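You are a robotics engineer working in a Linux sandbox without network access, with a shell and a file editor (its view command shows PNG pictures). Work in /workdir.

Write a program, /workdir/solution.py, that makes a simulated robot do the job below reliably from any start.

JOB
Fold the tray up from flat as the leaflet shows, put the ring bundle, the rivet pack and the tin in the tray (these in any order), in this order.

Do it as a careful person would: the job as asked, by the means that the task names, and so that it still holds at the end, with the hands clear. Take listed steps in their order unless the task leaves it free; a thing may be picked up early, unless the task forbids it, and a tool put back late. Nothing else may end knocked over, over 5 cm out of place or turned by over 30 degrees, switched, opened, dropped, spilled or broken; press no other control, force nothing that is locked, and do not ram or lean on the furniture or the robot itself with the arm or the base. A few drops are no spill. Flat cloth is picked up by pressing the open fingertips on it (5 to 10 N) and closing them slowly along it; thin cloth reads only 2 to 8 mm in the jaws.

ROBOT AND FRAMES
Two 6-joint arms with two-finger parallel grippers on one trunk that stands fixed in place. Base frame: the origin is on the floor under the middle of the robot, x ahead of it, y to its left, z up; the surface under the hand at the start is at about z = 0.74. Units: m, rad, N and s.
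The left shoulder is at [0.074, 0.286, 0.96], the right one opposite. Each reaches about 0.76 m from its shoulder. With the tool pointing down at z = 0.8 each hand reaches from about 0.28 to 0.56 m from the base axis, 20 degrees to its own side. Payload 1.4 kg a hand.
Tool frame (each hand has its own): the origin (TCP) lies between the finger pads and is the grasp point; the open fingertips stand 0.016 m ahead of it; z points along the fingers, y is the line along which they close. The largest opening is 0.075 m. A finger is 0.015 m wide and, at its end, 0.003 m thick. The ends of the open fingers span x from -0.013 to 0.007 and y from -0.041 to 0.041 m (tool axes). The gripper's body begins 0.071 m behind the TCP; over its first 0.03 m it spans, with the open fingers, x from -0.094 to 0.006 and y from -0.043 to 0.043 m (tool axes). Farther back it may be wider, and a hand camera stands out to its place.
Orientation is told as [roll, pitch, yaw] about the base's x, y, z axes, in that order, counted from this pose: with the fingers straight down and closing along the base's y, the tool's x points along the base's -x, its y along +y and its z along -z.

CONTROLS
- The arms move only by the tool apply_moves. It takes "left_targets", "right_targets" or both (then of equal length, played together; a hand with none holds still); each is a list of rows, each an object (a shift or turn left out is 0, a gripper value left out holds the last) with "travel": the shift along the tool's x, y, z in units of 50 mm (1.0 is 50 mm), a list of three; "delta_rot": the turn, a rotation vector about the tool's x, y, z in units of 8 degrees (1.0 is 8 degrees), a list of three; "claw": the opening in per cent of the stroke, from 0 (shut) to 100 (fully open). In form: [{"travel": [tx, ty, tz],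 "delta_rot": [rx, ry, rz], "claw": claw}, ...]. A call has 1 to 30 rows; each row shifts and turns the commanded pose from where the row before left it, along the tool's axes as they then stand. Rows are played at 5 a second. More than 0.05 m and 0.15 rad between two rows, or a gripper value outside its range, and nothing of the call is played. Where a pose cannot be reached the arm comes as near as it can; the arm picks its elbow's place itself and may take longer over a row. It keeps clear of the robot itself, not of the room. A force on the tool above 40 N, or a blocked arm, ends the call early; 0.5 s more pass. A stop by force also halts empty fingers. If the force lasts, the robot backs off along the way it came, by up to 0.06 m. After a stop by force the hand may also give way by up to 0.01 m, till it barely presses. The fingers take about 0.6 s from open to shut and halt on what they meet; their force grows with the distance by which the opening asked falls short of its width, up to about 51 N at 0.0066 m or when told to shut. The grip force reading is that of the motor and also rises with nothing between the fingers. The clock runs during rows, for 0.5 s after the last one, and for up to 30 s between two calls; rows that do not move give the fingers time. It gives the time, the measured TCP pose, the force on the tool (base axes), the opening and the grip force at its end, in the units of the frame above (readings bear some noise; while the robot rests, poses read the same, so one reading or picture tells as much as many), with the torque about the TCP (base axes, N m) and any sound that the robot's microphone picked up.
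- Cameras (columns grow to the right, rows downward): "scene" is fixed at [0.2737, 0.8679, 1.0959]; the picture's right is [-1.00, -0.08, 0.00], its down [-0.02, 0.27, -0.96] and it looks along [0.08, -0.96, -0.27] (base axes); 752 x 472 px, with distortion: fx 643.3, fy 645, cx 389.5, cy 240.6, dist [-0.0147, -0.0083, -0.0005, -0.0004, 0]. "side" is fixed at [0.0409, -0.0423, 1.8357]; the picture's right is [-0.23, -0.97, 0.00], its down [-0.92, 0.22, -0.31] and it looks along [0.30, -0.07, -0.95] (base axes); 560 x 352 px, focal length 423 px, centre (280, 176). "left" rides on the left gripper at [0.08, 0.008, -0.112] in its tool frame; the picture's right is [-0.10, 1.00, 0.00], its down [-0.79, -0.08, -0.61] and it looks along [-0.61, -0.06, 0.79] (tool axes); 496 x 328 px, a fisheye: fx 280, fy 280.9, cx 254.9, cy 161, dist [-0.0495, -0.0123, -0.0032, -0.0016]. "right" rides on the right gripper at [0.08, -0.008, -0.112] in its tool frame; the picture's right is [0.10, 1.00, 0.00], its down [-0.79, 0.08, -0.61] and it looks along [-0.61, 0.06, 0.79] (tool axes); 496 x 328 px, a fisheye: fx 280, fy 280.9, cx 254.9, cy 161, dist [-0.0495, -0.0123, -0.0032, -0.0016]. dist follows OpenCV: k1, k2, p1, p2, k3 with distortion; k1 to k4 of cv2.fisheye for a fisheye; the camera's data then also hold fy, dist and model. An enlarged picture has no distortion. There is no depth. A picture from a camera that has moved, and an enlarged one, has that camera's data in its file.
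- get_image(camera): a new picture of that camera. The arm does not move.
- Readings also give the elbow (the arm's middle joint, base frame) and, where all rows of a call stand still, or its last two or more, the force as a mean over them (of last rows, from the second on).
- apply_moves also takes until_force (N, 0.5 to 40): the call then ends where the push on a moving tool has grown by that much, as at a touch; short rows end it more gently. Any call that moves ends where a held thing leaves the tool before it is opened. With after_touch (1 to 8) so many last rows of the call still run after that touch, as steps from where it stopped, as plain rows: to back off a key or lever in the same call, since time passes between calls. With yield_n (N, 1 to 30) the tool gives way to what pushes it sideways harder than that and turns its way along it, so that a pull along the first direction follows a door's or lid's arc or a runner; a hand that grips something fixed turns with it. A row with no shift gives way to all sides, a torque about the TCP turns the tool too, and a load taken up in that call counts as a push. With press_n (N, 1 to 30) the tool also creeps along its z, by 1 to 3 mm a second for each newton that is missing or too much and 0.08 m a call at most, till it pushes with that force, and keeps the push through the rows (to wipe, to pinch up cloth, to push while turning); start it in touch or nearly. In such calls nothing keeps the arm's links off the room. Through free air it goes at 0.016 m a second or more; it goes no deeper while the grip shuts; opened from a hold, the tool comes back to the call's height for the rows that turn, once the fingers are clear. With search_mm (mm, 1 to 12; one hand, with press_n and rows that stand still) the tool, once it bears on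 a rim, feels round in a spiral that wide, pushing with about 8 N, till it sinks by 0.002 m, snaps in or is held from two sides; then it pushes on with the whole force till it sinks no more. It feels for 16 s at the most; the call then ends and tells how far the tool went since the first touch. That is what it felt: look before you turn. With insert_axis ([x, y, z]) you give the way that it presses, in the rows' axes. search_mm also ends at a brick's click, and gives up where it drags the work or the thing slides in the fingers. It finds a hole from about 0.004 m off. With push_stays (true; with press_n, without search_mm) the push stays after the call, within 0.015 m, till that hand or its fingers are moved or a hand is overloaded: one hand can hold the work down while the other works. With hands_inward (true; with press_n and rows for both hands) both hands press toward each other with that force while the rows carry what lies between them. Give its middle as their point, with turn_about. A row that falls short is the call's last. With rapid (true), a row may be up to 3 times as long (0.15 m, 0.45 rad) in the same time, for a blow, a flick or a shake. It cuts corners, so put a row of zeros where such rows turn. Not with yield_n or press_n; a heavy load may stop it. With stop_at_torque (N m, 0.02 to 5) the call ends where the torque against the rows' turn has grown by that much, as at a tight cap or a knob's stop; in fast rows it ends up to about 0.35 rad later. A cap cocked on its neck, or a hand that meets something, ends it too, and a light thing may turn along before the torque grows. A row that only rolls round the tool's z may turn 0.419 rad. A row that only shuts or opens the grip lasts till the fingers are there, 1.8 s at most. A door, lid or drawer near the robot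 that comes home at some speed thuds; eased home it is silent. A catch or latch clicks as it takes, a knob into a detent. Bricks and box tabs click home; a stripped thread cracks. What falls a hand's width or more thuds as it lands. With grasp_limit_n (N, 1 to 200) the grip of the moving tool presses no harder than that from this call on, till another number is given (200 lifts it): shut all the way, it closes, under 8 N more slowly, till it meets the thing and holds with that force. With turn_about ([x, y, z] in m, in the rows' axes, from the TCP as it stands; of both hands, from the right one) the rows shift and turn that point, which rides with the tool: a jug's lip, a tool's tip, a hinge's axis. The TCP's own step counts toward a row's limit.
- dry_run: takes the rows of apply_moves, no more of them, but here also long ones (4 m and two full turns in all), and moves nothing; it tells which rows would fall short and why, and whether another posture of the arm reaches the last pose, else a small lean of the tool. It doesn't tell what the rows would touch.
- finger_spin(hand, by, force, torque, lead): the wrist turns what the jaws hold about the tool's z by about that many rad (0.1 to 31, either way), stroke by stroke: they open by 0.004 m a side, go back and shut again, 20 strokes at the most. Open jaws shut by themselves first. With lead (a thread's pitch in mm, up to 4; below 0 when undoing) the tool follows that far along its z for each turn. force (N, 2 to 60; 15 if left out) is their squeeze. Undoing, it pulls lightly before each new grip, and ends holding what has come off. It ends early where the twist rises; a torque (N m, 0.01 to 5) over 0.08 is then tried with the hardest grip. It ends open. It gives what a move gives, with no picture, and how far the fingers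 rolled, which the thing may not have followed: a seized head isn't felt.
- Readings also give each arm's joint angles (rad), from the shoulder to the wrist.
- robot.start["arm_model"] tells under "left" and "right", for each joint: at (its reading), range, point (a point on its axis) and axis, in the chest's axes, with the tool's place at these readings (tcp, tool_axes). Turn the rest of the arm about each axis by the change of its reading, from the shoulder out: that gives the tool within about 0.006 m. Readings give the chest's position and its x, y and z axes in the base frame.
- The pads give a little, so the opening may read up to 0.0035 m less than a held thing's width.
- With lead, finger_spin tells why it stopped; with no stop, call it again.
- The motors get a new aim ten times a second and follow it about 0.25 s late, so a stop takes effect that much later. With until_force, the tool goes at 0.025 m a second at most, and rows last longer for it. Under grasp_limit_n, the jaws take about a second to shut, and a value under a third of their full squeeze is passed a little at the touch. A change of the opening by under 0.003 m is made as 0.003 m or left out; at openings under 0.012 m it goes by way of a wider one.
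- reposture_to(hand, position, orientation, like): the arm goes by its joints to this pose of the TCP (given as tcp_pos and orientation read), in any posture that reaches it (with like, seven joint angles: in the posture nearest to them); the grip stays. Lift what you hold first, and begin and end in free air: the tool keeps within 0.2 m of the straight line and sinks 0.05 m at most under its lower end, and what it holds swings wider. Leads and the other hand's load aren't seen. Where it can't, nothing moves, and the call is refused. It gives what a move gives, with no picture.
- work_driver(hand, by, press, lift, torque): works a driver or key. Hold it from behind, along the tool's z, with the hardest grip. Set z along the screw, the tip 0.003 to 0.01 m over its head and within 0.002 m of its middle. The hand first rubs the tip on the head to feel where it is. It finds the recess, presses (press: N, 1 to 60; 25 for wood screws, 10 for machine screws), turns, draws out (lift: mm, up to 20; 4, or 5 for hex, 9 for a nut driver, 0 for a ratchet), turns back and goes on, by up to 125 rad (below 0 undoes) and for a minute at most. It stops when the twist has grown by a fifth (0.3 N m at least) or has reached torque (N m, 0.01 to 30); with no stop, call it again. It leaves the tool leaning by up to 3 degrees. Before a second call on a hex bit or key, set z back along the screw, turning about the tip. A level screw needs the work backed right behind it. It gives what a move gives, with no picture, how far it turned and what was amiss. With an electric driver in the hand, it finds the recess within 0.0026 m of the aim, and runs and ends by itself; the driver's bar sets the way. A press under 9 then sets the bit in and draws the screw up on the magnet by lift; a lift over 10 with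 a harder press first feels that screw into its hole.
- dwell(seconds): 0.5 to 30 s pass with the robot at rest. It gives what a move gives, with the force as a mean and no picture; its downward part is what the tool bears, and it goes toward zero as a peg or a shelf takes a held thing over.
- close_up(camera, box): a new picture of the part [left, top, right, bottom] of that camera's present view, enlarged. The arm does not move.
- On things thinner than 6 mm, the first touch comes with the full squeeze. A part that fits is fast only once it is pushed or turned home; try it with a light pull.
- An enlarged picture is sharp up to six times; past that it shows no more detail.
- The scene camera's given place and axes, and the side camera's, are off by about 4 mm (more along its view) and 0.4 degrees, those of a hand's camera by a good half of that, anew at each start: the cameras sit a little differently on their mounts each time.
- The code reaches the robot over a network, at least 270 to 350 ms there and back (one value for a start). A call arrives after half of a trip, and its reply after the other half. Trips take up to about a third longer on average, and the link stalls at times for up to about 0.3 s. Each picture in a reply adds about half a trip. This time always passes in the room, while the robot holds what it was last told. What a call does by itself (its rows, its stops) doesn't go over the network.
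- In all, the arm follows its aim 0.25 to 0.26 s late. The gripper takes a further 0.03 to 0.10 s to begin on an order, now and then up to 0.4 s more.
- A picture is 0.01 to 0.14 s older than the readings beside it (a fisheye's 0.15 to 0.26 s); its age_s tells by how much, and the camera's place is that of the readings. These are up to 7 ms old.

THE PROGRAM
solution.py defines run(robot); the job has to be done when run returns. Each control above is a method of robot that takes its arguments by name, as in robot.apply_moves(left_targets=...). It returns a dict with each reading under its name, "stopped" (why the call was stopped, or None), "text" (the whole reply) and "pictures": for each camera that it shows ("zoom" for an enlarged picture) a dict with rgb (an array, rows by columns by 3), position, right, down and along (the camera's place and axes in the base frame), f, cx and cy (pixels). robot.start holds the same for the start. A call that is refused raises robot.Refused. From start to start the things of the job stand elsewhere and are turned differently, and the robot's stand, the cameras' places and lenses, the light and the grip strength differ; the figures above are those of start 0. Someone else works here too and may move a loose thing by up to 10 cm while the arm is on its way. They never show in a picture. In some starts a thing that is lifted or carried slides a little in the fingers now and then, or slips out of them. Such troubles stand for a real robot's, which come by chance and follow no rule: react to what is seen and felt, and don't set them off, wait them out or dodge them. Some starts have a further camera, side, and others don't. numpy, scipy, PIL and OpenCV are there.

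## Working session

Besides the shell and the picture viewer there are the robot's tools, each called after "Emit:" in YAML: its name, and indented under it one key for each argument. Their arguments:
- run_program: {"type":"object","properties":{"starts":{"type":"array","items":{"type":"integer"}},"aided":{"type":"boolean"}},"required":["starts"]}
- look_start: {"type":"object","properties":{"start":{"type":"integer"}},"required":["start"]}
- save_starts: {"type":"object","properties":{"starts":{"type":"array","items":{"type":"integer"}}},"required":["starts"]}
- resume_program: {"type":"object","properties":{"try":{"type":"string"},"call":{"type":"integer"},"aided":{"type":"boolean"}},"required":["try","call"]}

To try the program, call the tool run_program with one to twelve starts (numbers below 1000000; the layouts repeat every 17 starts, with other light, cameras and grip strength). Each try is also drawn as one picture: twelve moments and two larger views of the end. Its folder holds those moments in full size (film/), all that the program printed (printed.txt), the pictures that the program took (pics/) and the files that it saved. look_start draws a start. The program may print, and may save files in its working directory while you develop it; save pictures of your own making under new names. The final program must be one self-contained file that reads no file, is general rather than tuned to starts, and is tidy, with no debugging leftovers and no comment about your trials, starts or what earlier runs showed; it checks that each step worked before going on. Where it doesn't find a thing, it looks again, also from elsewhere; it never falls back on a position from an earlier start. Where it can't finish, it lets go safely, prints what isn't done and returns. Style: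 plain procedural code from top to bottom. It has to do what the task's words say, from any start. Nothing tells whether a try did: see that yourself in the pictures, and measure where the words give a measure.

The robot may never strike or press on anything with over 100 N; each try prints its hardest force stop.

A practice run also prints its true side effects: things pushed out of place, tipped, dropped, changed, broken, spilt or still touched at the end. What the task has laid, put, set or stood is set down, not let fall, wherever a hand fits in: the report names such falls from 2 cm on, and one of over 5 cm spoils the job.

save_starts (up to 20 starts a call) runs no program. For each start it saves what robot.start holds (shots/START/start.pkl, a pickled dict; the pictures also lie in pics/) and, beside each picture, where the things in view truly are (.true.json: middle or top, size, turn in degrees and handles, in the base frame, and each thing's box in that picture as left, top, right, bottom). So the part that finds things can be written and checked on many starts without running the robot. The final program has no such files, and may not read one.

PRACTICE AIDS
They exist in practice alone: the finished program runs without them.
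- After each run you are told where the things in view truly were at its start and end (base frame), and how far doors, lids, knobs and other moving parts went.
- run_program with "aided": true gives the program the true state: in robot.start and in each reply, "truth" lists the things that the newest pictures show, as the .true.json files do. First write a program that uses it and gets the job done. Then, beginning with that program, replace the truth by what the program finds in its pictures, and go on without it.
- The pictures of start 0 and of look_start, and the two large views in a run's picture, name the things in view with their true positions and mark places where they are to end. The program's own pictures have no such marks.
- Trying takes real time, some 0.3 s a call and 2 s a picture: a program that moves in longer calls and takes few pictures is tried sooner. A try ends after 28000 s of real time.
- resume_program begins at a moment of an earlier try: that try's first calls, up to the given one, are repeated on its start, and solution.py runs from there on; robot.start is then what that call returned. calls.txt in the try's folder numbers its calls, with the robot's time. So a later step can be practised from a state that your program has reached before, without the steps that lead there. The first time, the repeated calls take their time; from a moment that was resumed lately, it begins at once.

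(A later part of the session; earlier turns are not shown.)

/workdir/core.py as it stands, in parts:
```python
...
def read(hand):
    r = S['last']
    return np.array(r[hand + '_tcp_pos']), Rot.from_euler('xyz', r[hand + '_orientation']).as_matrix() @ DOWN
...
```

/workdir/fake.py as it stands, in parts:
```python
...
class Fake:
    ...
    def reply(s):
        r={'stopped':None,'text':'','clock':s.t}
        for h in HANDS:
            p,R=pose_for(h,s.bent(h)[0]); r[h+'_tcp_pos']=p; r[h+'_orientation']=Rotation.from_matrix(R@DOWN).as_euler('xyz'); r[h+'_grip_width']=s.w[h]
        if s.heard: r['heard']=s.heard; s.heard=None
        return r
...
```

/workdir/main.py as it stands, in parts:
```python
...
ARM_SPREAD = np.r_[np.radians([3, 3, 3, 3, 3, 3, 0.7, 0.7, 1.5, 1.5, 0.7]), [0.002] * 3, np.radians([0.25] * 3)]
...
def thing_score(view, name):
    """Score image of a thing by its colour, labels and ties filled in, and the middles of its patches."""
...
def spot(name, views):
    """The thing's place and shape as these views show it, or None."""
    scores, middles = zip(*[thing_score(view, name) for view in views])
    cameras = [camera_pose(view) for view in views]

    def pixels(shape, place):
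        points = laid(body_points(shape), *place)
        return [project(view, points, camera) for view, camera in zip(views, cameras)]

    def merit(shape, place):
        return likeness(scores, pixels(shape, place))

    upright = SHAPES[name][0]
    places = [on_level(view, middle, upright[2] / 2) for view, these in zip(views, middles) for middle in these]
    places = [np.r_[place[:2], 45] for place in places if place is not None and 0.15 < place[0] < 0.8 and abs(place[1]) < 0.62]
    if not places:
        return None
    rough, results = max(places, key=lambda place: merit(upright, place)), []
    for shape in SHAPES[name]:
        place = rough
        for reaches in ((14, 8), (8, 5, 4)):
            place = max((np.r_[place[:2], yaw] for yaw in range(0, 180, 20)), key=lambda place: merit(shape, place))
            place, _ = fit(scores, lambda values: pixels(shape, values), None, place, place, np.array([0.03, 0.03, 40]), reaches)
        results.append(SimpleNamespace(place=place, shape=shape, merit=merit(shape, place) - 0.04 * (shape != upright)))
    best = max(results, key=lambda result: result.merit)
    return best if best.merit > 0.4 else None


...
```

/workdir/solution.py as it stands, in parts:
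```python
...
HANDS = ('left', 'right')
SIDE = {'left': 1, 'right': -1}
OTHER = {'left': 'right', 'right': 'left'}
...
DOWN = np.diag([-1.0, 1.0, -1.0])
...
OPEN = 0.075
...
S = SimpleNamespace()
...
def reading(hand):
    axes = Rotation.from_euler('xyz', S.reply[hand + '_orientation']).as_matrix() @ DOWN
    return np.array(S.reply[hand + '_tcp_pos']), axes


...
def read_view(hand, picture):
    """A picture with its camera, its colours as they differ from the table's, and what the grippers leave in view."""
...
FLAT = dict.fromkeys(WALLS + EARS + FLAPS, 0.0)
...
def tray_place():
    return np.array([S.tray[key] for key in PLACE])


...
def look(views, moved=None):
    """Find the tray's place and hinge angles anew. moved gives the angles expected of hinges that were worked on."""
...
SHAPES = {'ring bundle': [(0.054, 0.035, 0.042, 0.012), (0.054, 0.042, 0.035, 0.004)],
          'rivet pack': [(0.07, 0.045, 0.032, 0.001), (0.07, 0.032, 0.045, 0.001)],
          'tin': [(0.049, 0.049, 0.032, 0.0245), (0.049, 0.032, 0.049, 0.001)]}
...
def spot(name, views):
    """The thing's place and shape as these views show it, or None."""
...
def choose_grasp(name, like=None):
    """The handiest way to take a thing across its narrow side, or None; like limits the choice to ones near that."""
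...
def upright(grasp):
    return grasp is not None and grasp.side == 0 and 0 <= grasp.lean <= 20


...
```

View /workdir/pics/m.png

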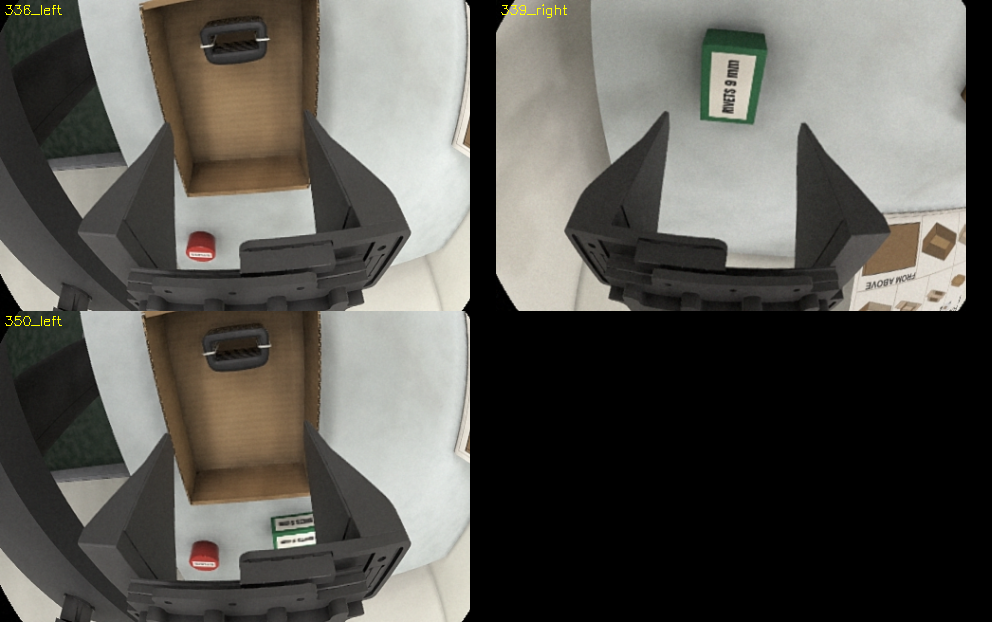

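```bash
cd /workdir && cat src/d_fold.py | tail -120; cat build.sh; cat replay.py; cat devtail.py; cat devcfg.py
```

```text
def lift_end(end):
    """Get under an end's outer wall and bend it up against the ears."""
    holder = OTHER[end]
    before = where(holder)
    travel({end: under_flap(end, 0.21, 0.09)}, {end: 0})
    move({holder: [held(5, 0)], end: [under_flap(end, 0.2, 0.012)]})
    go(end, [under_flap(end, 0.138, 0.008)], step=0.02)
    go(holder, [held(0, 0, 10)], step=0.01)
    go(end, [under_flap(end, *point) for point in ((0.135, 0.022, 1), (0.125, 0.03, 2), (0.112, 0.034, 2.5), (0.103, 0.036, 2.5))],
       step=0.008, still=1)
    go(end, [under_flap(end, 0.19, 0.028)], step=0.02)
    S.tray['y'] += where(holder)[1] - before[1]


def roll_inner_wall(end):
    """With one finger behind the outer wall, roll the inner wall over the ears with the other and pinch the two."""
    width = 0.045
    go(end, [under_flap(end, 0.19, 0.025, 0, 55, width)], width, still=2, grasp_limit_n=200)
    go(end, [under_flap(end, y, z, push, 55, width) for y, z, push in ((0.14, 0.025, 1), (0.12, 0.03, 1.5), (0.102, 0.035, 2.5))],
       step=0.012, still=1)
    for z, lean, narrower in ((0.035, 30, 0.042), (0.035, 5, 0.04), (0.022, 0, 0.031), (0.012, 0, 0.022)):
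        go(end, [under_flap(end, 0.102, z, 1.5, lean, narrower)], (width, narrower), step=0.005, still=1)
        width = narrower
    go(end, [under_flap(end, 0.102, 0.004, 1.5, 0)], 0, step=0.005, still=2)


def seat_tabs(end):
    """Stroke down a pinched end wall till its two tabs click: they sink only under a grip so light that it slides."""
    high, low = (under_flap(end, 0.102, z, 1.5, 0) for z in (0.03, 0.004))
    for ease in (0.0008, 0, 0.0015, -0.0005, 0.0023):
        tight = opening(end)
        go(end, [], tight + 0.005, still=3)
        if S.clicks >= 2:
            return
        go(end, [high], step=0.012)
        go(end, [high, high, low], tight + ease, step=0.005, still=1)
        go(end, [], 0, still=2)


def close_end(end):
    """Turn the near ear out of an end wall's way, stand the wall up, roll its inner wall in and lock it."""
    if S.tray['outer', end] < 28 and not turn_ear(end, NEAR, 165):
        return False
    hold(OTHER[end], NEAR)
    lift_end(end)
    roll_inner_wall(end)
    seat_tabs(end)
    go(end, [under_flap(end, 0.102, 0.012, 0, 0, 0.005)], 0.04, still=3)
    go(end, [under_flap(end, 0.102, 0.09, 0, 0, 0.005)])
    park([end])
    locked = S.clicks >= 2
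    look(snap([end]), {(panel, end): 90 if locked else 60 for panel in END_PANELS})
    return locked and S.tray['outer', end] > 70


# ---------------------------------------------------------------- the job

def persist(what, step, *arguments, tries=3):
    """Do a step till it reports success, drawing the hands back and looking again after a snag."""
    snagged = False
    for _ in range(tries):
        try:
            if snagged:
                back_off()
                if S.stage == 'folding':
                    park()
                    look(snap(), {key: S.tray[key] for key in FLAT if key[0] != 'inner'})
            snagged = False
            if step(*arguments):
                return
        except (Snag, S.robot.Refused) as snag:
            print(f'Trouble as I {what}: {snag}')
            snagged = True
    raise Snag(f'could not {what}')


def fold_tray():
    S.stage = 'folding'
    for wall in (NEAR, FAR):
        persist('raise a long wall', raise_wall, wall, tries=6)
    persist('set the near wall upright', set_wall, NEAR, 68, 3)
    persist('set the far wall upright', set_wall, FAR, 79, 30, tries=4)
    for end in ('right', 'left'):
        persist('turn an ear in', turn_ear, end, FAR, 165)
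        persist('turn an ear in', turn_ear, end, NEAR, 115)
    for end in HANDS:
        persist('crease an end flap', crease_top, end)
        S.clicks = 0
        persist('close an end', close_end, end, tries=4)
    park([let_go()])
    S.stage = 'folded'


def run(robot):
    S.__dict__.update(robot=robot, reply=robot.start, chest=np.array(robot.start['chest position']), clicks=0, adrift=set(),
                      arm={hand: np.zeros(len(ARM_SPREAD)) for hand in HANDS}, tip_rise=dict.fromkeys(HANDS, 0.0),
                      casts={hand: [] for hand in HANDS}, rounds=[], tray={**FLAT, 'x': 0, 'y': 0, 'yaw': 0},
                      things=dict.fromkeys(SHAPES), holding=None, stage='flat')
    S.command = {hand: reading(hand) for hand in HANDS}
    try:
        persist('find the blank', survey)
        for name in SHAPES:
            persist(f'set the {name} aside', clear_away, name, tries=5)
        persist('bring the blank to the folding place', bring_blank_home)
        fold_tray()
        # The second round is for a thing that a later look into the tray has missed.
        for name in 2 * list(SHAPES):
            if not in_tray(name):
                persist(f'put the {name} in the tray', put_in, name, tries=6)
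    except (Snag, robot.Refused) as snag:
        print(f'Stopped: {snag}.')
    try:
        back_off()
        stand_aside()
    except (Snag, robot.Refused) as snag:
        print(f'The hands could not be drawn right back: {snag}')
    undone = ['fold the tray'] * (S.stage != 'folded')
    undone += [f'put the {name} in the tray' for name in SHAPES if S.stage != 'folded' or not in_tray(name)]
    print(f'Not done: {"; ".join(undone)}.' if undone else 'The tray is folded and the three things are in it.')
#!/bin/bash
# ./build.sh -> dev solution (with devtail);  ./build.sh final -> clean solution
cd /workdir; cat src/a_motion.py src/b_vision.py src/c_things.py src/d_fold.py > main.py
if [ "$1" = final ]; then cp main.py solution.py; else cat main.py devtail.py > solution.py; fi
python3 -m py_compile solution.py
exec(open('main.py').read())
import pickle,glob,sys,time
np.set_printoptions(precision=3,suppress=True,linewidth=200); S.chest=np.array([0,0,.96])
def records(d):
    with open(d+'/views.pkl','rb') as f:
        while True:
            try: yield pickle.load(f)
            except EOFError: return
def rgb(raw): return cv2.imdecode(raw['picture']['rgb'],-1)
def views_of(rec):
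    out=[]
    for raw in rec['views']:
        S.reply=raw['reply']; S.arm={h:a.copy() for h,a in raw['arm'].items()}; S.tip_rise=dict(raw['tip_rise']); S.casts={h:list(c) for h,c in raw['casts'].items()}
        out.append(read_view(raw['hand'],{**raw['picture'],'rgb':rgb(raw)}))
    S.tray=dict(rec['tray']); return out


# ================================================================ DEV TAIL
import inspect, os, pickle, time, traceback
DEV = dict(stop_after=None, clock=1100, tries=None, resume=None)
exec(open('/workdir/devcfg.py').read())
_LOG = open('log.txt', 'a', buffering=1)
_N = [0]
class Enough(BaseException): pass
def log(*a): _LOG.write(' '.join(str(x) for x in a) + '\n')
def _f(v, k=1, d=0): return ' '.join('%.*f' % (d, x * k) for x in v)
def _truth(): return {t['name']: t for t in S.reply.get('truth') or []}
def _tplace():
    t = _truth().get('tray')
    return None if not t else np.array([t['centre'][0], t['centre'][1], t['yaw'] % 180 - 90])
def _tangles():
    T, out = _truth(), {}
    if 'tray' not in T: return out
    p = _tplace()
    for n, t in T.items():
        if 'now' not in t: continue
        loc = (np.array(t['pivot'])[:2] - p[:2]) @ turn(Z, p[2])[:2, :2]
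        wall, end = (FAR if loc[0] > 0 else NEAR), ('left' if loc[1] > 0 else 'right')
        if 'ear' in n: out['ear', wall, end] = t['now']
        elif 'outer' in n: out['outer', end] = t['now']
        elif 'top' in n: out['top', end] = t['now']
        elif 'inner' in n: out['inner', end] = t['now']
        else: out['wall', wall] = t['now']
    return out
def _kn(k): return k[0][0].upper() + ''.join({NEAR: 'n', FAR: 'f', 'left': 'L', 'right': 'R'}[x] for x in k[1:])
def _ang(d): return ' '.join('%s=%.0f' % (_kn(k), d[k]) for k in FLAT if k in d and abs(d[k]) > 2)
def _tag():
    st = [f for f in inspect.stack(0) if not f.function.startswith(('_', '<')) and f.function not in ('play', 'move', 'go', 'travel', 'settle', 'set_down', 'bite', 'tilt_up', 'release', 'note', 'snap', 'look')]
    return '%s:%d' % (st[0].function, st[0].lineno)
def _pl(p): return '-' if p is None else '%.0f %.0f %.1f' % (p[0] * 1000, p[1] * 1000, p[2])
_note = note
def note(reply):
    _N[0] += 1
    return _note(reply)
_play = play
def play(paths, jaws, **options):
    before = S.clicks
    res = _play(paths, jaws, **options)
    r = S.reply
    fr = None if S.stage == 'folding' else WORLD
    log('%4.0f #%d %-16s' % (r['clock'], _N[0], _tag()),
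        ' | '.join('%s[%s] F[%s] w%.0f e%.0f' % (h[0], _f(where(h, frame=fr), 1000), _f(r[h + '_force']), opening(h) * 1000,
                                               1000 * np.linalg.norm(reading(h)[0] - S.command[h][0])) for h in paths),
        _ang(_tangles()), '@' + _pl(_tplace()), ('HEARD ' + str(r.get('heard'))) if 'heard:' in r['text'] else '', ('STOP ' + (r['stopped'] or ' '.join(l for l in r['text'].split('\n') if 'out of reach' in l))[:200]) if res[1] else '')
    if r['clock'] > DEV['clock']: raise Enough
    return res
_read_view = read_view
def read_view(hand, picture):
    v = _read_view(hand, picture)
    v.raw = dict(hand=hand, picture={k: x for k, x in picture.items()}, reply={k: x for k, x in S.reply.items() if k not in ('pictures', 'text', 'arm_model')},
                 arm={h: a.copy() for h, a in S.arm.items()}, tip_rise=dict(S.tip_rise), casts={h: list(c[:-1] if h == hand else c) for h, c in S.casts.items()}, n=_N[0])
    v.raw['picture']['rgb'] = cv2.imencode('.png', picture['rgb'])[1]
    return v
def _dump(kind, views, **kw):
    with open('views.pkl', 'ab') as f: pickle.dump(dict(kind=kind, views=[v.raw for v in views], tray=dict(S.tray), n=_N[0], tplace=_tplace(), tangles=_tangles(), truth=_truth(), **kw), f)
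_calibrate = calibrate
def calibrate(views):
    _dump('cal', views); t = time.process_time()
    try: return _calibrate(views) or log('!! CAL FAILED')
    finally: log('  CAL', len(views), _pl(tray_place()), 'true', _pl(_tplace()), *['%s[%s]' % (h[0], _f(np.degrees(S.arm[h][:11]), 1, 1)) for h in HANDS], 'cpu %.1f' % (time.process_time() - t))
_fit_tray = fit_tray
def fit_tray(*a):
    res = _fit_tray(*a); _Q.append(res.quality); return res
_Q = []
_look = look
def look(views, moved=None):
    _dump('look', views, moved=moved); del _Q[:]
    try: _look(views, moved)
    finally: log('  LOOK', _tag(), 'q', _f(_Q, 1, 2), _pl(tray_place()), _ang(S.tray), ' TRUE', _pl(_tplace()), _ang(_tangles()))
_spot = spot
def spot(name, views):
    _dump('spot', views, name=name)
    s = _spot(name, views); t = _truth().get(name)
    log('  SPOT', name, len(views), '-' if not s else '%s m%.2f %s' % (_pl(s.place * [1, 1, 0] + [0, 0, s.place[2] % 180]), s.merit, '' if s.shape == SHAPES[name][0] else 'LYING'),
        'true', '-' if not t else '%s tilt %s' % (_pl([*t['centre'][:2], t['yaw'] % 180]), t['tilt']))
    return s
_persist = persist
def persist(what, step, *arguments, tries=3):
    def _step(*a):
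        log('== %s %s  clock %.0f call %d' % (step.__name__, a, S.reply['clock'], _N[0]))
        with open('state_%03d.pkl' % _N[0], 'wb') as f:
            pickle.dump({k: (v if k != 'things' else v) for k, v in S.__dict__.items() if k not in ('robot', 'reply', 'rounds')}, f)
        try: ok = step(*a)
        except (Snag, S.robot.Refused) as e:
            log('!! SNAG', step.__name__, str(e)[:200]); raise
        if not ok: log('!! NOT YET', step.__name__)
        return ok
    _persist(what, _step, *arguments, tries=min(tries, DEV['tries'] or 99))
    if DEV['stop_after'] == (step.__name__,) + arguments: raise Enough
_run = run
def run(robot):
    t = time.time()
    try: (DEV['resume'] or _run)(robot)
    except Enough: log('ENOUGH')
    except Exception: log('CRASH', traceback.format_exc()); print('CRASH')
    log('END clock %.0f real %.0f cpu %.0f home %.3f' % (S.reply['clock'], time.time() - t, time.process_time(), S.__dict__.get('home', 0)))
DEV.update(clock=1300, tries=4)
```

```bash
cd /workdir && cat src/a_motion.py
```

```text
"""Fold a roll-end card tray up from its flat blank, then put the ring bundle, the rivet pack and the tin in it.

Lengths are in metres and angles in degrees, but for joint angles. The tray's frame has its origin on the table under
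the middle of the tray's floor, x across the long walls, y toward the ends and z up. A long wall is named by the sign
of its x (NEAR or FAR), an end by the hand on its side. All seeing is done with the two hand cameras.
"""
import re
from itertools import product
from types import SimpleNamespace

import cv2
import numpy as np
from scipy.spatial.transform import Rotation

X, Y, Z = np.eye(3)
TABLE = 0.74
WORLD = (TABLE * Z, np.eye(3))
HANDS = ('left', 'right')
SIDE = {'left': 1, 'right': -1}
OTHER = {'left': 'right', 'right': 'left'}
NEAR, FAR = -1, 1

DOWN = np.diag([-1.0, 1.0, -1.0])
TIP = np.array([0, 0, 0.016])
WRIST = np.array([-0.044, 0, -0.166])
OPEN = 0.075
JOINT_LOW = np.array([-2.583, -1.536, 0.35, -1.536, 0.035, -2.059])
JOINT_HIGH = np.array([3.019, 2.059, 3.054, 1.536, 3.107, 2.059])
JOINT_STIFFNESS = np.array([80.0, 80, 80, 11, 11, 10])
# How far an arm may be off its readings: six joint offsets, five sags under gravity, its camera's shift and turn.
ARM_SPREAD = np.r_[np.radians([3, 3, 3, 3, 3, 3, 0.7, 0.7, 1.5, 1.5, 0.7]), [0.002] * 3, np.radians([0.25] * 3)]
# The corners of a gripper and its camera in the tool frame.
HULL = np.array([(x, y, z) for x in (-0.087, 0.006) for y in (-0.062, 0.062) for z in (-0.052, -0.07)]
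                + [(x, y, z) for x, z in ((-0.007, 0.016), (-0.047, -0.018), (0.007, 0.016), (0.007, -0.018)) for y in (-0.045, 0.045)]
                + [(0.1, y, z) for y in (-0.016, 0.016) for z in (-0.1, -0.124)])

S = SimpleNamespace()


class Snag(Exception):
    """A step went wrong and may be tried again."""


# ---------------------------------------------------------------- arm geometry

def turn(axis, degrees):
    return Rotation.from_rotvec(axis * np.radians(degrees)).as_matrix()


def twist(a, b):
    """Rotation vector from axes a to axes b, in a."""
    return Rotation.from_matrix(a.T @ b).as_rotvec()


def between(a, b, share):
    return a[0] + (b[0] - a[0]) * share, a[1] @ Rotation.from_rotvec(twist(a[1], b[1]) * share).as_matrix()


def downward(yaw=0, lean=0, side=0):
    """Tool axes: fingers down, leaning toward the camera by lean and along the jaws by side, then turned by yaw."""
    return turn(Z, yaw) @ turn(X, side) @ turn(Y, -lean) @ DOWN


def across(hand, lean=0, tilt=0):
    """Jaws across the long walls, the hand leaning toward its own end and tilted toward -x."""
    return turn(Y, -tilt) @ downward(-90 * SIDE[hand], lean)


def along(hand, lean=0):
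    """Jaws across the end walls, the hand leaning toward its own end."""
    return downward(side=-SIDE[hand] * lean)


def arm_base(hand):
    return S.chest + [0.06, 0.3 * SIDE[hand], 0]


def joints_for(hand, pose):
    position, axes = pose
    mirror = -SIDE[hand]
    wrist = position + axes @ WRIST - arm_base(hand)
    azimuth = np.arctan2(wrist[1], wrist[0])
    outward, sideways = np.array([[np.cos(azimuth), np.sin(azimuth), 0], [-np.sin(azimuth), np.cos(azimuth), 0]])
    swing = np.arcsin(np.clip(axes[:, 2] @ sideways, -1, 1))
    pitch = np.arctan2(axes[:, 2] @ outward, axes[2, 2]) % (2 * np.pi)
    r, z = wrist @ outward - 0.02 - 0.074 * np.sin(pitch), wrist[2] - 0.074 * np.cos(pitch)
    bend = np.arccos(np.clip((r * r + z * z - 0.264 ** 2 - 0.2522 ** 2) / (2 * 0.264 * 0.2522), -1, 1))
    shoulder = np.arctan2(r, z) - np.arctan2(0.2522 * np.sin(bend), 0.264 + 0.2522 * np.cos(bend))
    unrolled = (np.cos(pitch) * outward - np.sin(pitch) * Z) @ axes
    roll = np.arctan2(-unrolled[1], unrolled[0])
    return np.array([azimuth * mirror, shoulder, bend + 0.24, pitch - shoulder - bend - 0.24,
                     np.pi / 2 - swing * mirror, roll * mirror])


def pose_for(hand, q):
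    mirror = -SIDE[hand]
    azimuth, pitch, swing, roll = q[0] * mirror, q[1] + q[2] + q[3], (np.pi / 2 - q[4]) * mirror, q[5] * mirror
    outward, sideways = np.array([[np.cos(azimuth), np.sin(azimuth), 0], [-np.sin(azimuth), np.cos(azimuth), 0]])
    slopes = np.array([q[1], q[1] + q[2] - 0.24, pitch, pitch + np.pi / 2])
    upper, fore, link, x = np.outer(np.sin(slopes), outward) + np.outer(np.cos(slopes), Z)
    y, z = np.cos(swing) * sideways - np.sin(swing) * link, np.cos(swing) * link + np.sin(swing) * sideways
    axes = np.array([np.cos(roll) * x + np.sin(roll) * y, np.cos(roll) * y - np.sin(roll) * x, z]).T
    return arm_base(hand) + 0.02 * outward + 0.264 * upper + 0.2522 * fore + 0.074 * link - axes @ WRIST, axes


def within_limits(hand, pose):
    return pose_for(hand, np.clip(joints_for(hand, pose), JOINT_LOW, JOINT_HIGH))


def joint_errors(q, arm):
    """True less read joint angles: an offset each, and a sag that grows with gravity's lever on the joint."""
    pitch = q[1] + q[2] + q[3]
    wrist = np.sin(pitch) * (0.55 + 0.45 * np.sin(q[4]))
    elbow = 0.25 * wrist + np.sin(q[1] + q[2] - 0.24)
    roll = np.sin(pitch) * np.sin(q[5]) + np.cos(pitch) * np.cos(q[4]) * np.cos(q[5])
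    return arm[:6] + np.r_[0, arm[6:11] * [0.6 * elbow + np.sin(q[1]), elbow, wrist, np.cos(pitch) * np.cos(q[4]), roll]]


def body_gap(hand, pose):
    """How far a hand keeps from the platform that the arms stand on and from its own arm's foot."""
    points = pose[0] + HULL @ pose[1].T
    beyond = np.abs(points - S.chest - [0, 0, -0.1415]) - [0.165, 0.436, 0.0435]
    platform = np.linalg.norm(np.maximum(beyond, 0), axis=1) + np.minimum(beyond.max(1), 0)
    return min(platform.min(), np.linalg.norm((points - arm_base(hand))[:, :2], axis=1).min() - 0.08)


def reading(hand):
    axes = Rotation.from_euler('xyz', S.reply[hand + '_orientation']).as_matrix() @ DOWN
    return np.array(S.reply[hand + '_tcp_pos']), axes


def opening(hand):
    return S.reply[hand + '_grip_width']


def true_pose(hand):
    q = joints_for(hand, reading(hand))
    position, axes = pose_for(hand, q + joint_errors(q, S.arm[hand]))
    return position + S.tip_rise[hand] * Z, axes


def tray_frame():
    return np.array([S.tray['x'], S.tray['y'], TABLE]), turn(Z, S.tray['yaw'])


def where(hand, point=TIP, frame=None):
    """Where a point of the tool is, in the tray's frame unless another is given."""
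    origin, frame_axes = frame or tray_frame()
    position, axes = true_pose(hand)
    return (position + axes @ point - origin) @ frame_axes


def aim_joints(hand, place, axes, point=TIP, frame=None):
    origin, frame_axes = frame or tray_frame()
    axes = frame_axes @ axes
    q = joints_for(hand, (origin + frame_axes @ place - axes @ point - S.tip_rise[hand] * Z, axes))
    return q - joint_errors(q, S.arm[hand])


def reaches(hand, place, axes, margin=0.01):
    """Whether the fingertips can be at this place over the table, so far clear of the robot's body."""
    q = aim_joints(hand, place, axes, TIP, WORLD)
    return min((q - JOINT_LOW).min(), (JOINT_HIGH - q).min()) > 0.07 and body_gap(hand, pose_for(hand, q)) > margin


def aim(hand, place, axes, point=TIP, press=0, push=0, frame=None):
    """The command that brings a point of the tool to a place and makes the soft joints press down and push there."""
    q = aim_joints(hand, place, axes, point, frame)
    force = (frame or tray_frame())[1] @ (push - press * Z)
    if force.any():
        work = [(p + a @ point) @ force for p, a in (pose_for(hand, q + 1e-5 * e) for e in np.eye(7, 6))]
        strain = (np.array(work[:6]) - work[6]) / 1e-5 / JOINT_STIFFNESS
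        for share in np.linspace(1, 0.4, 13):
            loaded = q + share * strain
            if body_gap(hand, pose_for(hand, loaded)) > 0.005 and min((loaded - JOINT_LOW).min(), (JOINT_HIGH - loaded).min()) > 0.01:
                break
        q = loaded
    return pose_for(hand, q)


# ---------------------------------------------------------------- moving

def note(reply):
    """Keep a reply's readings and count the clicks heard."""
    S.reply = {**S.reply, **reply}
    S.clicks += str(reply.get('heard')).count('click')
    return reply


def play(paths, jaws, **options):
    """Play equally long lists of poses and openings. Returns how many of them were played and why no more."""
    count = len(next(iter(paths.values())))
    for first in range(0, count, 30):
        targets = {}
        for hand, path in paths.items():
            rows = targets[hand + '_targets'] = []
            for index, pose in enumerate(path[first:first + 30], first):
                position, axes = S.command[hand]
                rows.append({'travel': ((pose[0] - position) @ axes / 0.05).tolist(),
                             'delta_rot': (np.degrees(twist(axes, pose[1])) / 8).tolist()})
                if hand in jaws:
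                    rows[-1]['claw'] = float(np.clip(jaws[hand][index] / OPEN * 100, 0, 100))
                S.command[hand] = pose
        reply = note(S.robot.apply_moves(**targets, **options))
        trouble = reply['stopped'] or ''.join(re.findall('.*out of reach.*', reply['text']))
        if trouble:
            for hand in HANDS if 'blocked' in trouble else paths:
                S.command[hand] = reading(hand)
                S.adrift.add(hand)
            row = re.search(r'row (\d+)', trouble)
            return first + (int(row[1]) if row else 1), trouble
    return count, ''


def rows_between(starts, ends, step):
    need = max(max(np.linalg.norm(ends[hand][0] - starts[hand][0]) / step,
                   np.linalg.norm(twist(starts[hand][1], ends[hand][1])) / min(0.12, 6 * step)) for hand in ends)
    count = max(int(np.ceil(need - 1e-6)), 1)
    return {hand: [between(starts[hand], ends[hand], (i + 1) / count) for i in range(count)] for hand in ends}


def move(goals, jaws=None, step=0.03, still=0, carrying=False, **options):
    """Move hands in straight lines through their lists of commands. An opening may be a pair, from and to."""
    paths, last = {hand: [] for hand in goals}, S.command
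    for index in range(max(map(len, goals.values()))):
        ends = {hand: goal[min(index, len(goal) - 1)] for hand, goal in goals.items()}
        for hand, rows in rows_between(last, ends, step).items():
            paths[hand] += rows
        last = ends
    moving = len(next(iter(paths.values())))
    paths = {hand: path + [last[hand]] * still for hand, path in paths.items()}
    jaws = {hand: np.interp(range(moving + still), [0, max(moving, 1)], np.broadcast_to(width, 2))
            for hand, width in (jaws or {}).items()}
    for _ in range(3):
        played, trouble = play(paths, jaws, **options)
        if not trouble:
            return
        if carrying or not ('left the tool' in trouble or 'blocked' in trouble):
            break
        played = min(played, len(next(iter(paths.values()))) - 1)
        lead = rows_between(S.command, {hand: path[played] for hand, path in paths.items()}, 0.02)
        paths = {hand: lead[hand] + path[played + 1:] for hand, path in paths.items()}
        jaws = {hand: np.r_[[width[played]] * len(lead[hand]), width[played + 1:]] for hand, width in jaws.items()}
    raise Snag(trouble)


def go(hand, goals, jaws=None, **options):
    move({hand: goals}, None if jaws is None else {hand: jaws}, **options)


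def settle(goals):
    """In free air, take up what the hands have fallen short of their commands."""
    for attempt in range(4):
        gaps = {hand: np.linalg.norm(reading(hand)[0] - goal[0]) + 0.15 * np.linalg.norm(twist(reading(hand)[1], goal[1]))
                for hand, goal in goals.items()}
        off = [hand for hand in goals if gaps[hand] > (0.004 if hand in S.adrift else 0.007)]
        S.adrift -= set(goals)
        if not off or attempt and max(gaps.values()) < 0.009:
            return
        S.command.update({hand: reading(hand) for hand in off})
        move({hand: [goals[hand]] for hand in off}, step=0.02, still=1)
    raise Snag('a hand does not get to its place')


def travel(goals, jaws=None):
    """Move hands through free air by their joints, never sagging under the straight line."""
    paths = {}
    for hand, goal in goals.items():
        start = S.command[hand]
        q_start, q_goal = joints_for(hand, start), joints_for(hand, goal)
        paths[hand] = []
        for share in np.linspace(0, 1, 41):
            position, axes = pose_for(hand, q_start + (q_goal - q_start) * share)
            position[2] = max(position[2], start[0][2] + (goal[0][2] - start[0][2]) * share - 0.01)
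            paths[hand].append(within_limits(hand, (position, axes)))
    length = max(sum(max(np.linalg.norm(b[0] - a[0]) / 0.03, np.linalg.norm(twist(a[1], b[1])) / 0.11)
                     for a, b in zip(path, path[1:])) for path in paths.values())
    picks = np.linspace(0, 40, min(int(length) + 2, 41)).round().astype(int)[1:]
    move({hand: [path[i] for i in picks] for hand, path in paths.items()}, jaws, step=0.04, still=1)
    settle(goals)


def park(hands=HANDS):
    """Bring hands over their ends of the folding place, from where their cameras see the tray."""
    travel({hand: aim(hand, [S.home, SIDE[hand] * 0.19, 0.14], across(hand, 5), frame=WORLD) for hand in hands},
           dict.fromkeys(hands, 0))


def stand_aside(hands=HANDS):
    goals = {hand: aim(hand, [0.3, SIDE[hand] * 0.33, 0.18], downward(), frame=WORLD) for hand in hands}
    if any(np.linalg.norm(goal[0] - S.command[hand][0]) > 0.02 for hand, goal in goals.items()):
        travel(goals)


def back_off():
    """Let go of everything and draw the hands up out of the work."""
    S.holding = None
    for hand in HANDS:
        S.command[hand] = position, axes = reading(hand)
        S.adrift.add(hand)
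        low = TABLE + 0.11 - position[2]
        if low > 0:
            width = min(opening(hand) + 0.03, OPEN)
            go(hand, [], width, still=4)
            drawn = position - axes[:, 2] * min(low, 0.06)
            drawn[0] += max(0.012 - body_gap(hand, (drawn, axes)), 0)
            go(hand, [within_limits(hand, (place, axes)) for place in np.linspace(drawn, np.r_[drawn[:2], TABLE + 0.12], 4)],
               width, step=0.015)


def touch_off(hand, point, height):
    """Correct a hand's height from a fingertip that is known to press on something this high."""
    S.tip_rise[hand] += np.clip(0.6 * (height - where(hand, point)[2]), -0.004, 0.004)
```

```bash
cd /workdir && cat fake.py; cat sub.py
```

```text
import sys,pickle,json,time,inspect,collections
exec(open('main.py').read())
from scipy.spatial.distance import cdist
np.set_printoptions(precision=3,suppress=True,linewidth=200)
EDGES={0:.19,4:.14,5:.14,15:.14,8:.29,6:.24,13:.24,14:.24,7:.24,16:.24}
def handpts(w):
    g=gripper_parts(w); cam=np.array([(0.08+a,b,-0.112+c) for a in(-.03,.025) for b in(-.025,.025) for c in(-.025,.025)])
    body=np.array(list(product(np.linspace(-.094,.006,5),np.linspace(-.045,.045,4),(-.071,-.1))))
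    tube=np.array([(-.044+.035*np.cos(a),.035*np.sin(a),z) for a in np.linspace(0,6.28,9)[:-1] for z in(-.13,-.16,-.2)])
    return np.vstack([g[0][::2],g[1][::2],body,cam,tube])
class Fake:
    class Refused(Exception): pass
    def __init__(s,k,seed=0):
        st=pickle.load(open(f'shots/{k}/start.pkl','rb')); s.pic=st['pictures']; s.start={a:b for a,b in st.items() if a!='pictures'}
        T={t['name']:t for c in ('scene','left','right') for t in json.load(open(f'shots/{k}/pics/000_{c}.true.json'))['things']}
        s.tray=dict(FLAT,x=T['tray']['centre'][0],y=T['tray']['centre'][1],yaw=T['tray']['yaw']%180-90)
        s.things={n:SimpleNamespace(place=np.r_[T[n]['centre'][:2],T[n]['yaw']],shape=SHAPES[n][0],z=0) for n in SHAPES}
        S.chest=np.array([0,0,.96]); S.reply=st; s.cmd={h:reading(h) for h in HANDS}; s.w=dict.fromkeys(HANDS,OPEN)
        s.mount={h:((s.pic[h]['position']-s.cmd[h][0])@s.cmd[h][1],s.cmd[h][1].T@np.column_stack([s.pic[h][a] for a in('right','down','along')])) for h in HANDS}
        rg=np.random.default_rng(k+seed); s.arm={h:rg.normal(size=17)*ARM_SPREAD*.8 for h in HANDS}; s.edge=EDGES.get(k,.19)
        s.t=0; s.held={}; s.stat=collections.defaultdict(lambda:[9,9,9,9]); s.limit=200; s.heard=None; s.pics=0; s.bad=set(); s.drag=None; s.slips=[float(x) for x in __import__('os').environ.get('SLIP','').split()]
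    def bent(s,h):
        q=joints_for(h,s.cmd[h]); tz=lambda q:(lambda p,R:(p+R@TIP)[2])(*pose_for(h,q+joint_errors(q,s.arm[h])))
        up=TABLE+.002-tz(q)
        if up>0:
            for _ in range(2):
                J=np.array([tz(q+1e-5*e)-tz(q) for e in np.eye(6)])/1e-5; d=J/JOINT_STIFFNESS; q=q+d*(TABLE+.002-tz(q))/(J@d)
        return q,max(up,0)
    def true(s,h):
        q,up=s.bent(h); return *pose_for(h,q+joint_errors(q,s.arm[h])),up
    def reply(s):
        r={'stopped':None,'text':'','clock':s.t}
        for h in HANDS:
            p,R=pose_for(h,s.bent(h)[0]); r[h+'_tcp_pos']=p; r[h+'_orientation']=Rotation.from_matrix(R@DOWN).as_euler('xyz'); r[h+'_grip_width']=s.w[h]
        if s.heard: r['heard']=s.heard; s.heard=None
        return r
    def dwell(s,seconds): s.t+=seconds; return s.reply()
    def apply_moves(s,grasp_limit_n=None,**tg):
        st=[f for f in inspect.stack(0) if f.function not in('apply_moves','play','move','go','travel','settle','wrap')][0]; tag=f'{st.function}:{st.lineno}'
        s.limit=grasp_limit_n or s.limit; n=len(next(iter(tg.values()))); assert 1<=n<=30,n; s.t+=n*.2+.9
        for i in range(n):
            for k,rows in tg.items():
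                h=k[:-8]; r=rows[i]; p,R=s.cmd[h]; assert len(rows)==n
                assert np.linalg.norm(r['travel'])<=1 and np.linalg.norm(r['delta_rot'])*np.radians(8)<=.15,(tag,r)
                s.cmd[h]=p+R@np.array(r['travel'])*.05,R@Rotation.from_rotvec(np.radians(r['delta_rot'])*8).as_matrix()
                q=joints_for(h,s.cmd[h]); s.stat[tag][0]=min(s.stat[tag][0],(q-JOINT_LOW).min(),(JOINT_HIGH-q).min())
                if __import__('os').environ.get('J') and min((q-JOINT_LOW).min(),(JOINT_HIGH-q).min())<0: print(tag,h,i,n,q,s.cmd[h][0])
                s.stat[tag][3]=min(s.stat[tag][3],body_gap(h,s.cmd[h])); p,R,up=s.true(h); tip=p+R@TIP
                if 'claw' in r:
                    s.w[h]=r['claw']*.00075
                    if r['claw']==0 and s.limit==9 and tip[2]<.76: s.w[h]=.065
                    if r['claw']>0: 
                        if h in s.held: s.held.pop(h)[0].z=0
                    elif s.limit==GRIP_FORCE:
                        for t in s.things.values():
                            if np.linalg.norm(t.place[:2]-tip[:2])<.012 and tip[2]<.77: s.w[h]=t.shape[1]; s.held[h]=(t,t.place[2]-np.degrees(np.arctan2(R[1,1],R[0,1])),tip[2])
                if h in s.held:
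                    t,d,z=s.held[h]; t.place=np.r_[tip[:2],d+np.degrees(np.arctan2(R[1,1],R[0,1]))]; t.z=tip[2]-z
                    if s.slips and S.stage=='folded' and t.z>.03 and np.linalg.norm(t.place[:2]-[s.tray['x'],s.tray['y']])<s.slips[0]:
                        s.slips.pop(0); t.z=0; t.place[2]+=25; s.held.pop(h); s.w[h]=.01; print('   slip',t.place); return {**s.reply(),'stopped':'stopped in row %d: the held thing left the tool'%(i+1)}
            P={h:s.true(h) for h in HANDS}; pts={h:P[h][0]+handpts(s.w[h])@P[h][1].T for h in HANDS}
            s.stat[tag][1]=min(s.stat[tag][1],cdist(*pts.values()).min())
            for nme,t in s.things.items():
                if np.min([np.linalg.norm((P[h][0])[:2]-t.place[:2]) for h in HANDS])>.02: s.stat[tag][2]=min(s.stat[tag][2],room(np.vstack(list(pts.values())),[t]))
            tips=np.array([(P[h][0]+P[h][1]@TIP)[:2] for h in HANDS])
            if st.function=='drag_blank' and min(P[h][2] for h in HANDS)>.003:
                if s.drag is not None:
                    a=lambda v:np.degrees(np.arctan2(*(v[0]-v[1])[::-1])); d=a(tips)-a(s.drag)
                    s.tray['x'],s.tray['y']=tips.mean(0)+turn(Z,d)[:2,:2]@([s.tray['x'],s.tray['y']]-s.drag.mean(0)); s.tray['yaw']+=d
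                s.drag=tips
            else: s.drag=None
        if st.function=='seat_tabs' and n>6 and S.clicks<2: s.heard='click, click'; s.tray.update({(p,h):90 for p in END_PANELS}); s.tray.update({w:90 for w in WALLS})
        return s.reply()
    def get_image(s,camera):
        h=camera; s.t+=.5; s.pics+=1; r=s.reply(); pic=dict(s.pic[h]); p=r[h+'_tcp_pos']; R=s.cmd[h][1]; A=R@s.mount[h][1]
        pic.update(position=p+R@s.mount[h][0],right=A[:,0],down=A[:,1],along=A[:,2])
        v=SimpleNamespace(hand=h,joints=joints_for(h,(p,R)),mount=s.mount[h],lens=np.r_[np.array(pic['dist'])[::-1],1],focal=np.array([pic['f'],pic['fy']]),middle=np.array([pic['cx'],pic['cy']]))
        cam=camera_pose(v,s.arm[h]); im=np.full((328,496,3),(25,35,30),np.uint8); sz=im.shape[:2]
        for x0,y0 in product(np.arange(s.edge,.9,.1),np.arange(-.5,.9,.1)):
            q=np.array([(x0+a,y0+b,TABLE) for a in(0,.05,.102) for b in(0,.05,.102)])
            if ((q-cam[0])@cam[1])[:,2].min()>0.01: im[silhouette(sz,project(v,q,cam))>0]=(190,198,200)
        im[silhouette(sz,project(v,laid(np.vstack(tray_panels(s.tray)),*[s.tray[k] for k in PLACE]),cam),TRAY_SPLITS)>0]=(168,143,110)
        for (n,t),c in zip(s.things.items(),((25,25,25),(40,75,55),(150,55,52))):
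            q=laid(body_points(t.shape),*t.place)+t.z*Z
            if ((q-cam[0])@cam[1])[:,2].min()>0.01: im[silhouette(sz,project(v,q,cam))>0]=c
        for part in gripper_parts(s.w[h]): im[silhouette(sz,to_pixels(v,(part-v.mount[0])@v.mount[1]))>0]=45
        pic['rgb']=im; r['pictures']={h:pic}; return r
_look=look
def look(views,moved=None):
    st=inspect.stack(0)[1].function
    if st in('raise_wall','set_wall','turn_ear','crease_top','hold','recentre'):
        F.tray.update(moved)
        if st=='hold': F.tray.update(x=S.tray['x'],y=S.tray['y'],yaw=S.tray['yaw'])
        views=snap([v.hand for v in views]); F.t-=.5*len(views); F.pics-=len(views)
    t=time.process_time(); _look(views,moved); E.append([abs(S.tray[k]-F.tray[k])*(1000 if k in 'xy' else 1) for k in PLACE]+[max([abs(S.tray[k]-F.tray[k]) for k in moved or PLACE]),time.process_time()-t])
import os
if os.environ.get('V'):
    _cal=calibrate
    def calibrate(views):
        t=time.process_time(); ok=_cal(views); print('cal',len(views),np.round(tray_place(),3),'true',np.round([F.tray[k] for k in PLACE],3),'cpu %.1f'%(time.process_time()-t),flush=True); return ok
    def fold_tray(): raise Snag('enough')
for k in map(int,sys.argv[1:]):
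    F=Fake(k); E=[]; t0=time.process_time(); run(F)
    print(k,'sim %.0f cpu %.0f pics %d home %.3f'%(F.t,time.process_time()-t0,F.pics,S.home),'look err',np.round(np.max(E,0),1) if E else '',[np.round((t.place[:2]-[F.tray['x'],F.tray['y']])*1000).tolist() for t in F.things.values()])
    for tag,v in F.stat.items():
        if v[0]<.03 or v[1]<.022 or v[2]<.004 or v[3]<.008: print('    ',tag,np.round(v,3))
def sub(path, old, new):
    s=open(path).read(); assert s.count(old)==1,(path,old[:60],s.count(old)); open(path,'w').write(s.replace(old,new))
def span(path,a,b):
    s=open(path).read(); i=s.index(a); return s[i:s.index(b,i)]
A,B,C,D=['src/%s.py'%n for n in('a_motion','b_vision','c_things','d_fold')]
```

```bash
cd /workdir && cp solution.py solution_063.py && cat > t20.py <<'EOF'
exec(open('replay.py').read())
import json
from PIL import Image
st=pickle.load(open('shots/0/start.pkl','rb'))
S.reply=st
mount={}
for h in HANDS:
    p,R=reading(h); pic=st['pictures'][h]
    mount[h]=((pic['position']-p)@R, R.T@np.column_stack([pic[a] for a in('right','down','along')]))
def load(path,hand,w=OPEN):
    pic=json.load(open(path+'.json')); pic['rgb']=np.array(Image.open(path+'.png').convert('RGB'))
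    for k in('position','right','down','along'): pic[k]=np.array(pic[k])
    A=np.column_stack([pic[a] for a in('right','down','along')]); R=Rotation.from_matrix(A@mount[hand][1].T).as_matrix(); p=pic['position']-R@mount[hand][0]
    S.reply={**S.reply,hand+'_tcp_pos':p,hand+'_orientation':Rotation.from_matrix(R@DOWN).as_euler('xyz'),hand+'_grip_width':w}
    o=OTHER[hand]; S.reply[o+'_tcp_pos']=np.array([.3,SIDE[o]*.33,.93]); S.reply[o+'_orientation']=np.zeros(3)
    return read_view(hand,pic)
S.arm={h:np.zeros(17) for h in HANDS}; S.tip_rise=dict.fromkeys(HANDS,0.); S.casts={h:[] for h in HANDS}; S.stage='folded'
S.tray={**dict.fromkeys(FLAT,90.),'x':.405,'y':0,'yaw':0}; S.things=dict.fromkeys(SHAPES)
if __name__=='__main__':
    v=load('runs/064_start2005/pics/350_left','left')
    look([v]); print(tray_place())
    s=spot('rivet pack',[v]); print(s)
    S.things['rivet pack']=s
    print(choose_grasp('rivet pack'))
    for shape in SHAPES['rivet pack']:
      for x,y in ((.463,-.216),(.5,-.2),(.52,-.15),(.55,-.1),(.55,0),(.58,-.25),(.6,-.3)):
        row=''
        for yaw in range(0,180,10):
            S.things['rivet pack']=SimpleNamespace(place=np.array([x,y,yaw]),shape=shape)
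            g=choose_grasp('rivet pack'); row+='.' if g is None else 'U' if upright(g) else 'o'
        print(shape,x,y,row)
EOF
python3 t20.py
```

```text
[ 0.397 -0.022  5.558]
NoneTraceback (most recent call last):
  File "/workdir/t20.py", line 24, in <module>
    print(choose_grasp('rivet pack'))
          ~~~~~~~~~~~~^^^^^^^^^^^^^^
  File "<string>", line 812, in choose_grasp
AttributeError: 'NoneType' object has no attribute 'shape'
```

```bash
cd /workdir && cat > t21.py <<'EOF'
exec(open('t20.py').read().split("if __name__")[0])
import re as _re
src=open('main.py').read(); a=src.index('def spot('); b=src.index('# ------',a)
exec(src[a:b].replace("    best = max(results","    print('   ',rough,[(r.place.round(3).tolist(),round(r.merit,2)) for r in results])\n    best = max(results"))
for f,h in (('336_left','left'),('339_right','right'),('331_left','left')): load('runs/064_start2005/pics/'+f,h)
v=load('runs/064_start2005/pics/350_left','left')
rg=np.random.default_rng(0)
for i in range(5):
    s=spot('rivet pack',[v]); 
    if s: S.things['rivet pack']=s; print(choose_grasp('rivet pack') is not None)
    S.arm={h:rg.normal(size=17)*ARM_SPREAD*.7 for h in HANDS}
sc,m=thing_score(v,'rivet pack'); print(m)
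cv2.imwrite('pics/m.png',cv2.resize(np.hstack([cv2.imread('runs/064_start2005/pics/350_left.png')[150:300,220:400],np.dstack([(sc*127+128).astype(np.uint8)]*3)[150:300,220:400]]),None,fx=3,fy=3))
S.arm={h:np.zeros(17) for h in HANDS}
for shape in SHAPES['rivet pack']:
  for x,y in ((.463,-.216),(.5,-.2),(.52,-.15),(.55,-.1),(.55,0),(.58,-.25),(.6,-.3),(.3,-.2),(.27,0),(.25,-.3)):
    row=''
    for yaw in range(0,180,10):
        S.things['rivet pack']=SimpleNamespace(place=np.array([x,y,yaw]),shape=shape)
        g=choose_grasp('rivet pack'); row+='.' if g is None else 'U' if upright(g) else 'o'
    print(shape,x,y,row)
EOF
python3 t21.py
```

```text
    [ 0.151  0.075 45.   ] [([0.131, 0.092, 152.856], np.float64(0.65)), ([0.124, 0.086, -22.242], np.float64(0.56))]
False
[array([29., 36.])]
(0.07, 0.045, 0.032, 0.001) 0.463 -0.216 UUUUUUUUUUUUUUUUUU
(0.07, 0.045, 0.032, 0.001) 0.5 -0.2 UUUUUUUUUUUUUUUUUU
(0.07, 0.045, 0.032, 0.001) 0.52 -0.15 UUUUUUUUUUUUUUUUUU
(0.07, 0.045, 0.032, 0.001) 0.55 -0.1 UUUUUUUUUUUooUUUUU
(0.07, 0.045, 0.032, 0.001) 0.55 0 oUUUUUoooooooUUUUU
(0.07, 0.045, 0.032, 0.001) 0.58 -0.25 UUUUUUUUUooUUUUUUU
(0.07, 0.045, 0.032, 0.001) 0.6 -0.3 UUUUUUUUoooUUUUUUU
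(0.07, 0.045, 0.032, 0.001) 0.3 -0.2 UUUUUUUUUUUUUUUUUU
(0.07, 0.045, 0.032, 0.001) 0.27 0 ooUUUUUUUUUUUUUUUo
(0.07, 0.045, 0.032, 0.001) 0.25 -0.3 ooooooUUUUUUUooooo
(0.07, 0.032, 0.045, 0.001) 0.463 -0.216 UUUUUUUUUUUUUUUUUU
(0.07, 0.032, 0.045, 0.001) 0.5 -0.2 UUUUUUUUUUUUUUUUUU
(0.07, 0.032, 0.045, 0.001) 0.52 -0.15 UUUUUUUUUUUUUUUUUU
(0.07, 0.032, 0.045, 0.001) 0.55 -0.1 UUUUUUUUUUoooUUUUU
(0.07, 0.032, 0.045, 0.001) 0.55 0 oUUUUUoooooooUUUUU
(0.07, 0.032, 0.045, 0.001) 0.58 -0.25 UUUUUUUUUooUUUUUUU
(0.07, 0.032, 0.045, 0.001) 0.6 -0.3 UUUUUUUoooooUUUUUU
(0.07, 0.032, 0.045, 0.001) 0.3 -0.2 UUUUUUUUUUUUUUUUUU
(0.07, 0.032, 0.045, 0.001) 0.27 0 UoUUUUUUUUUUUUUUUo
(0.07, 0.032, 0.045, 0.001) 0.25 -0.3 oooooUUUUUUUUUoooo
```

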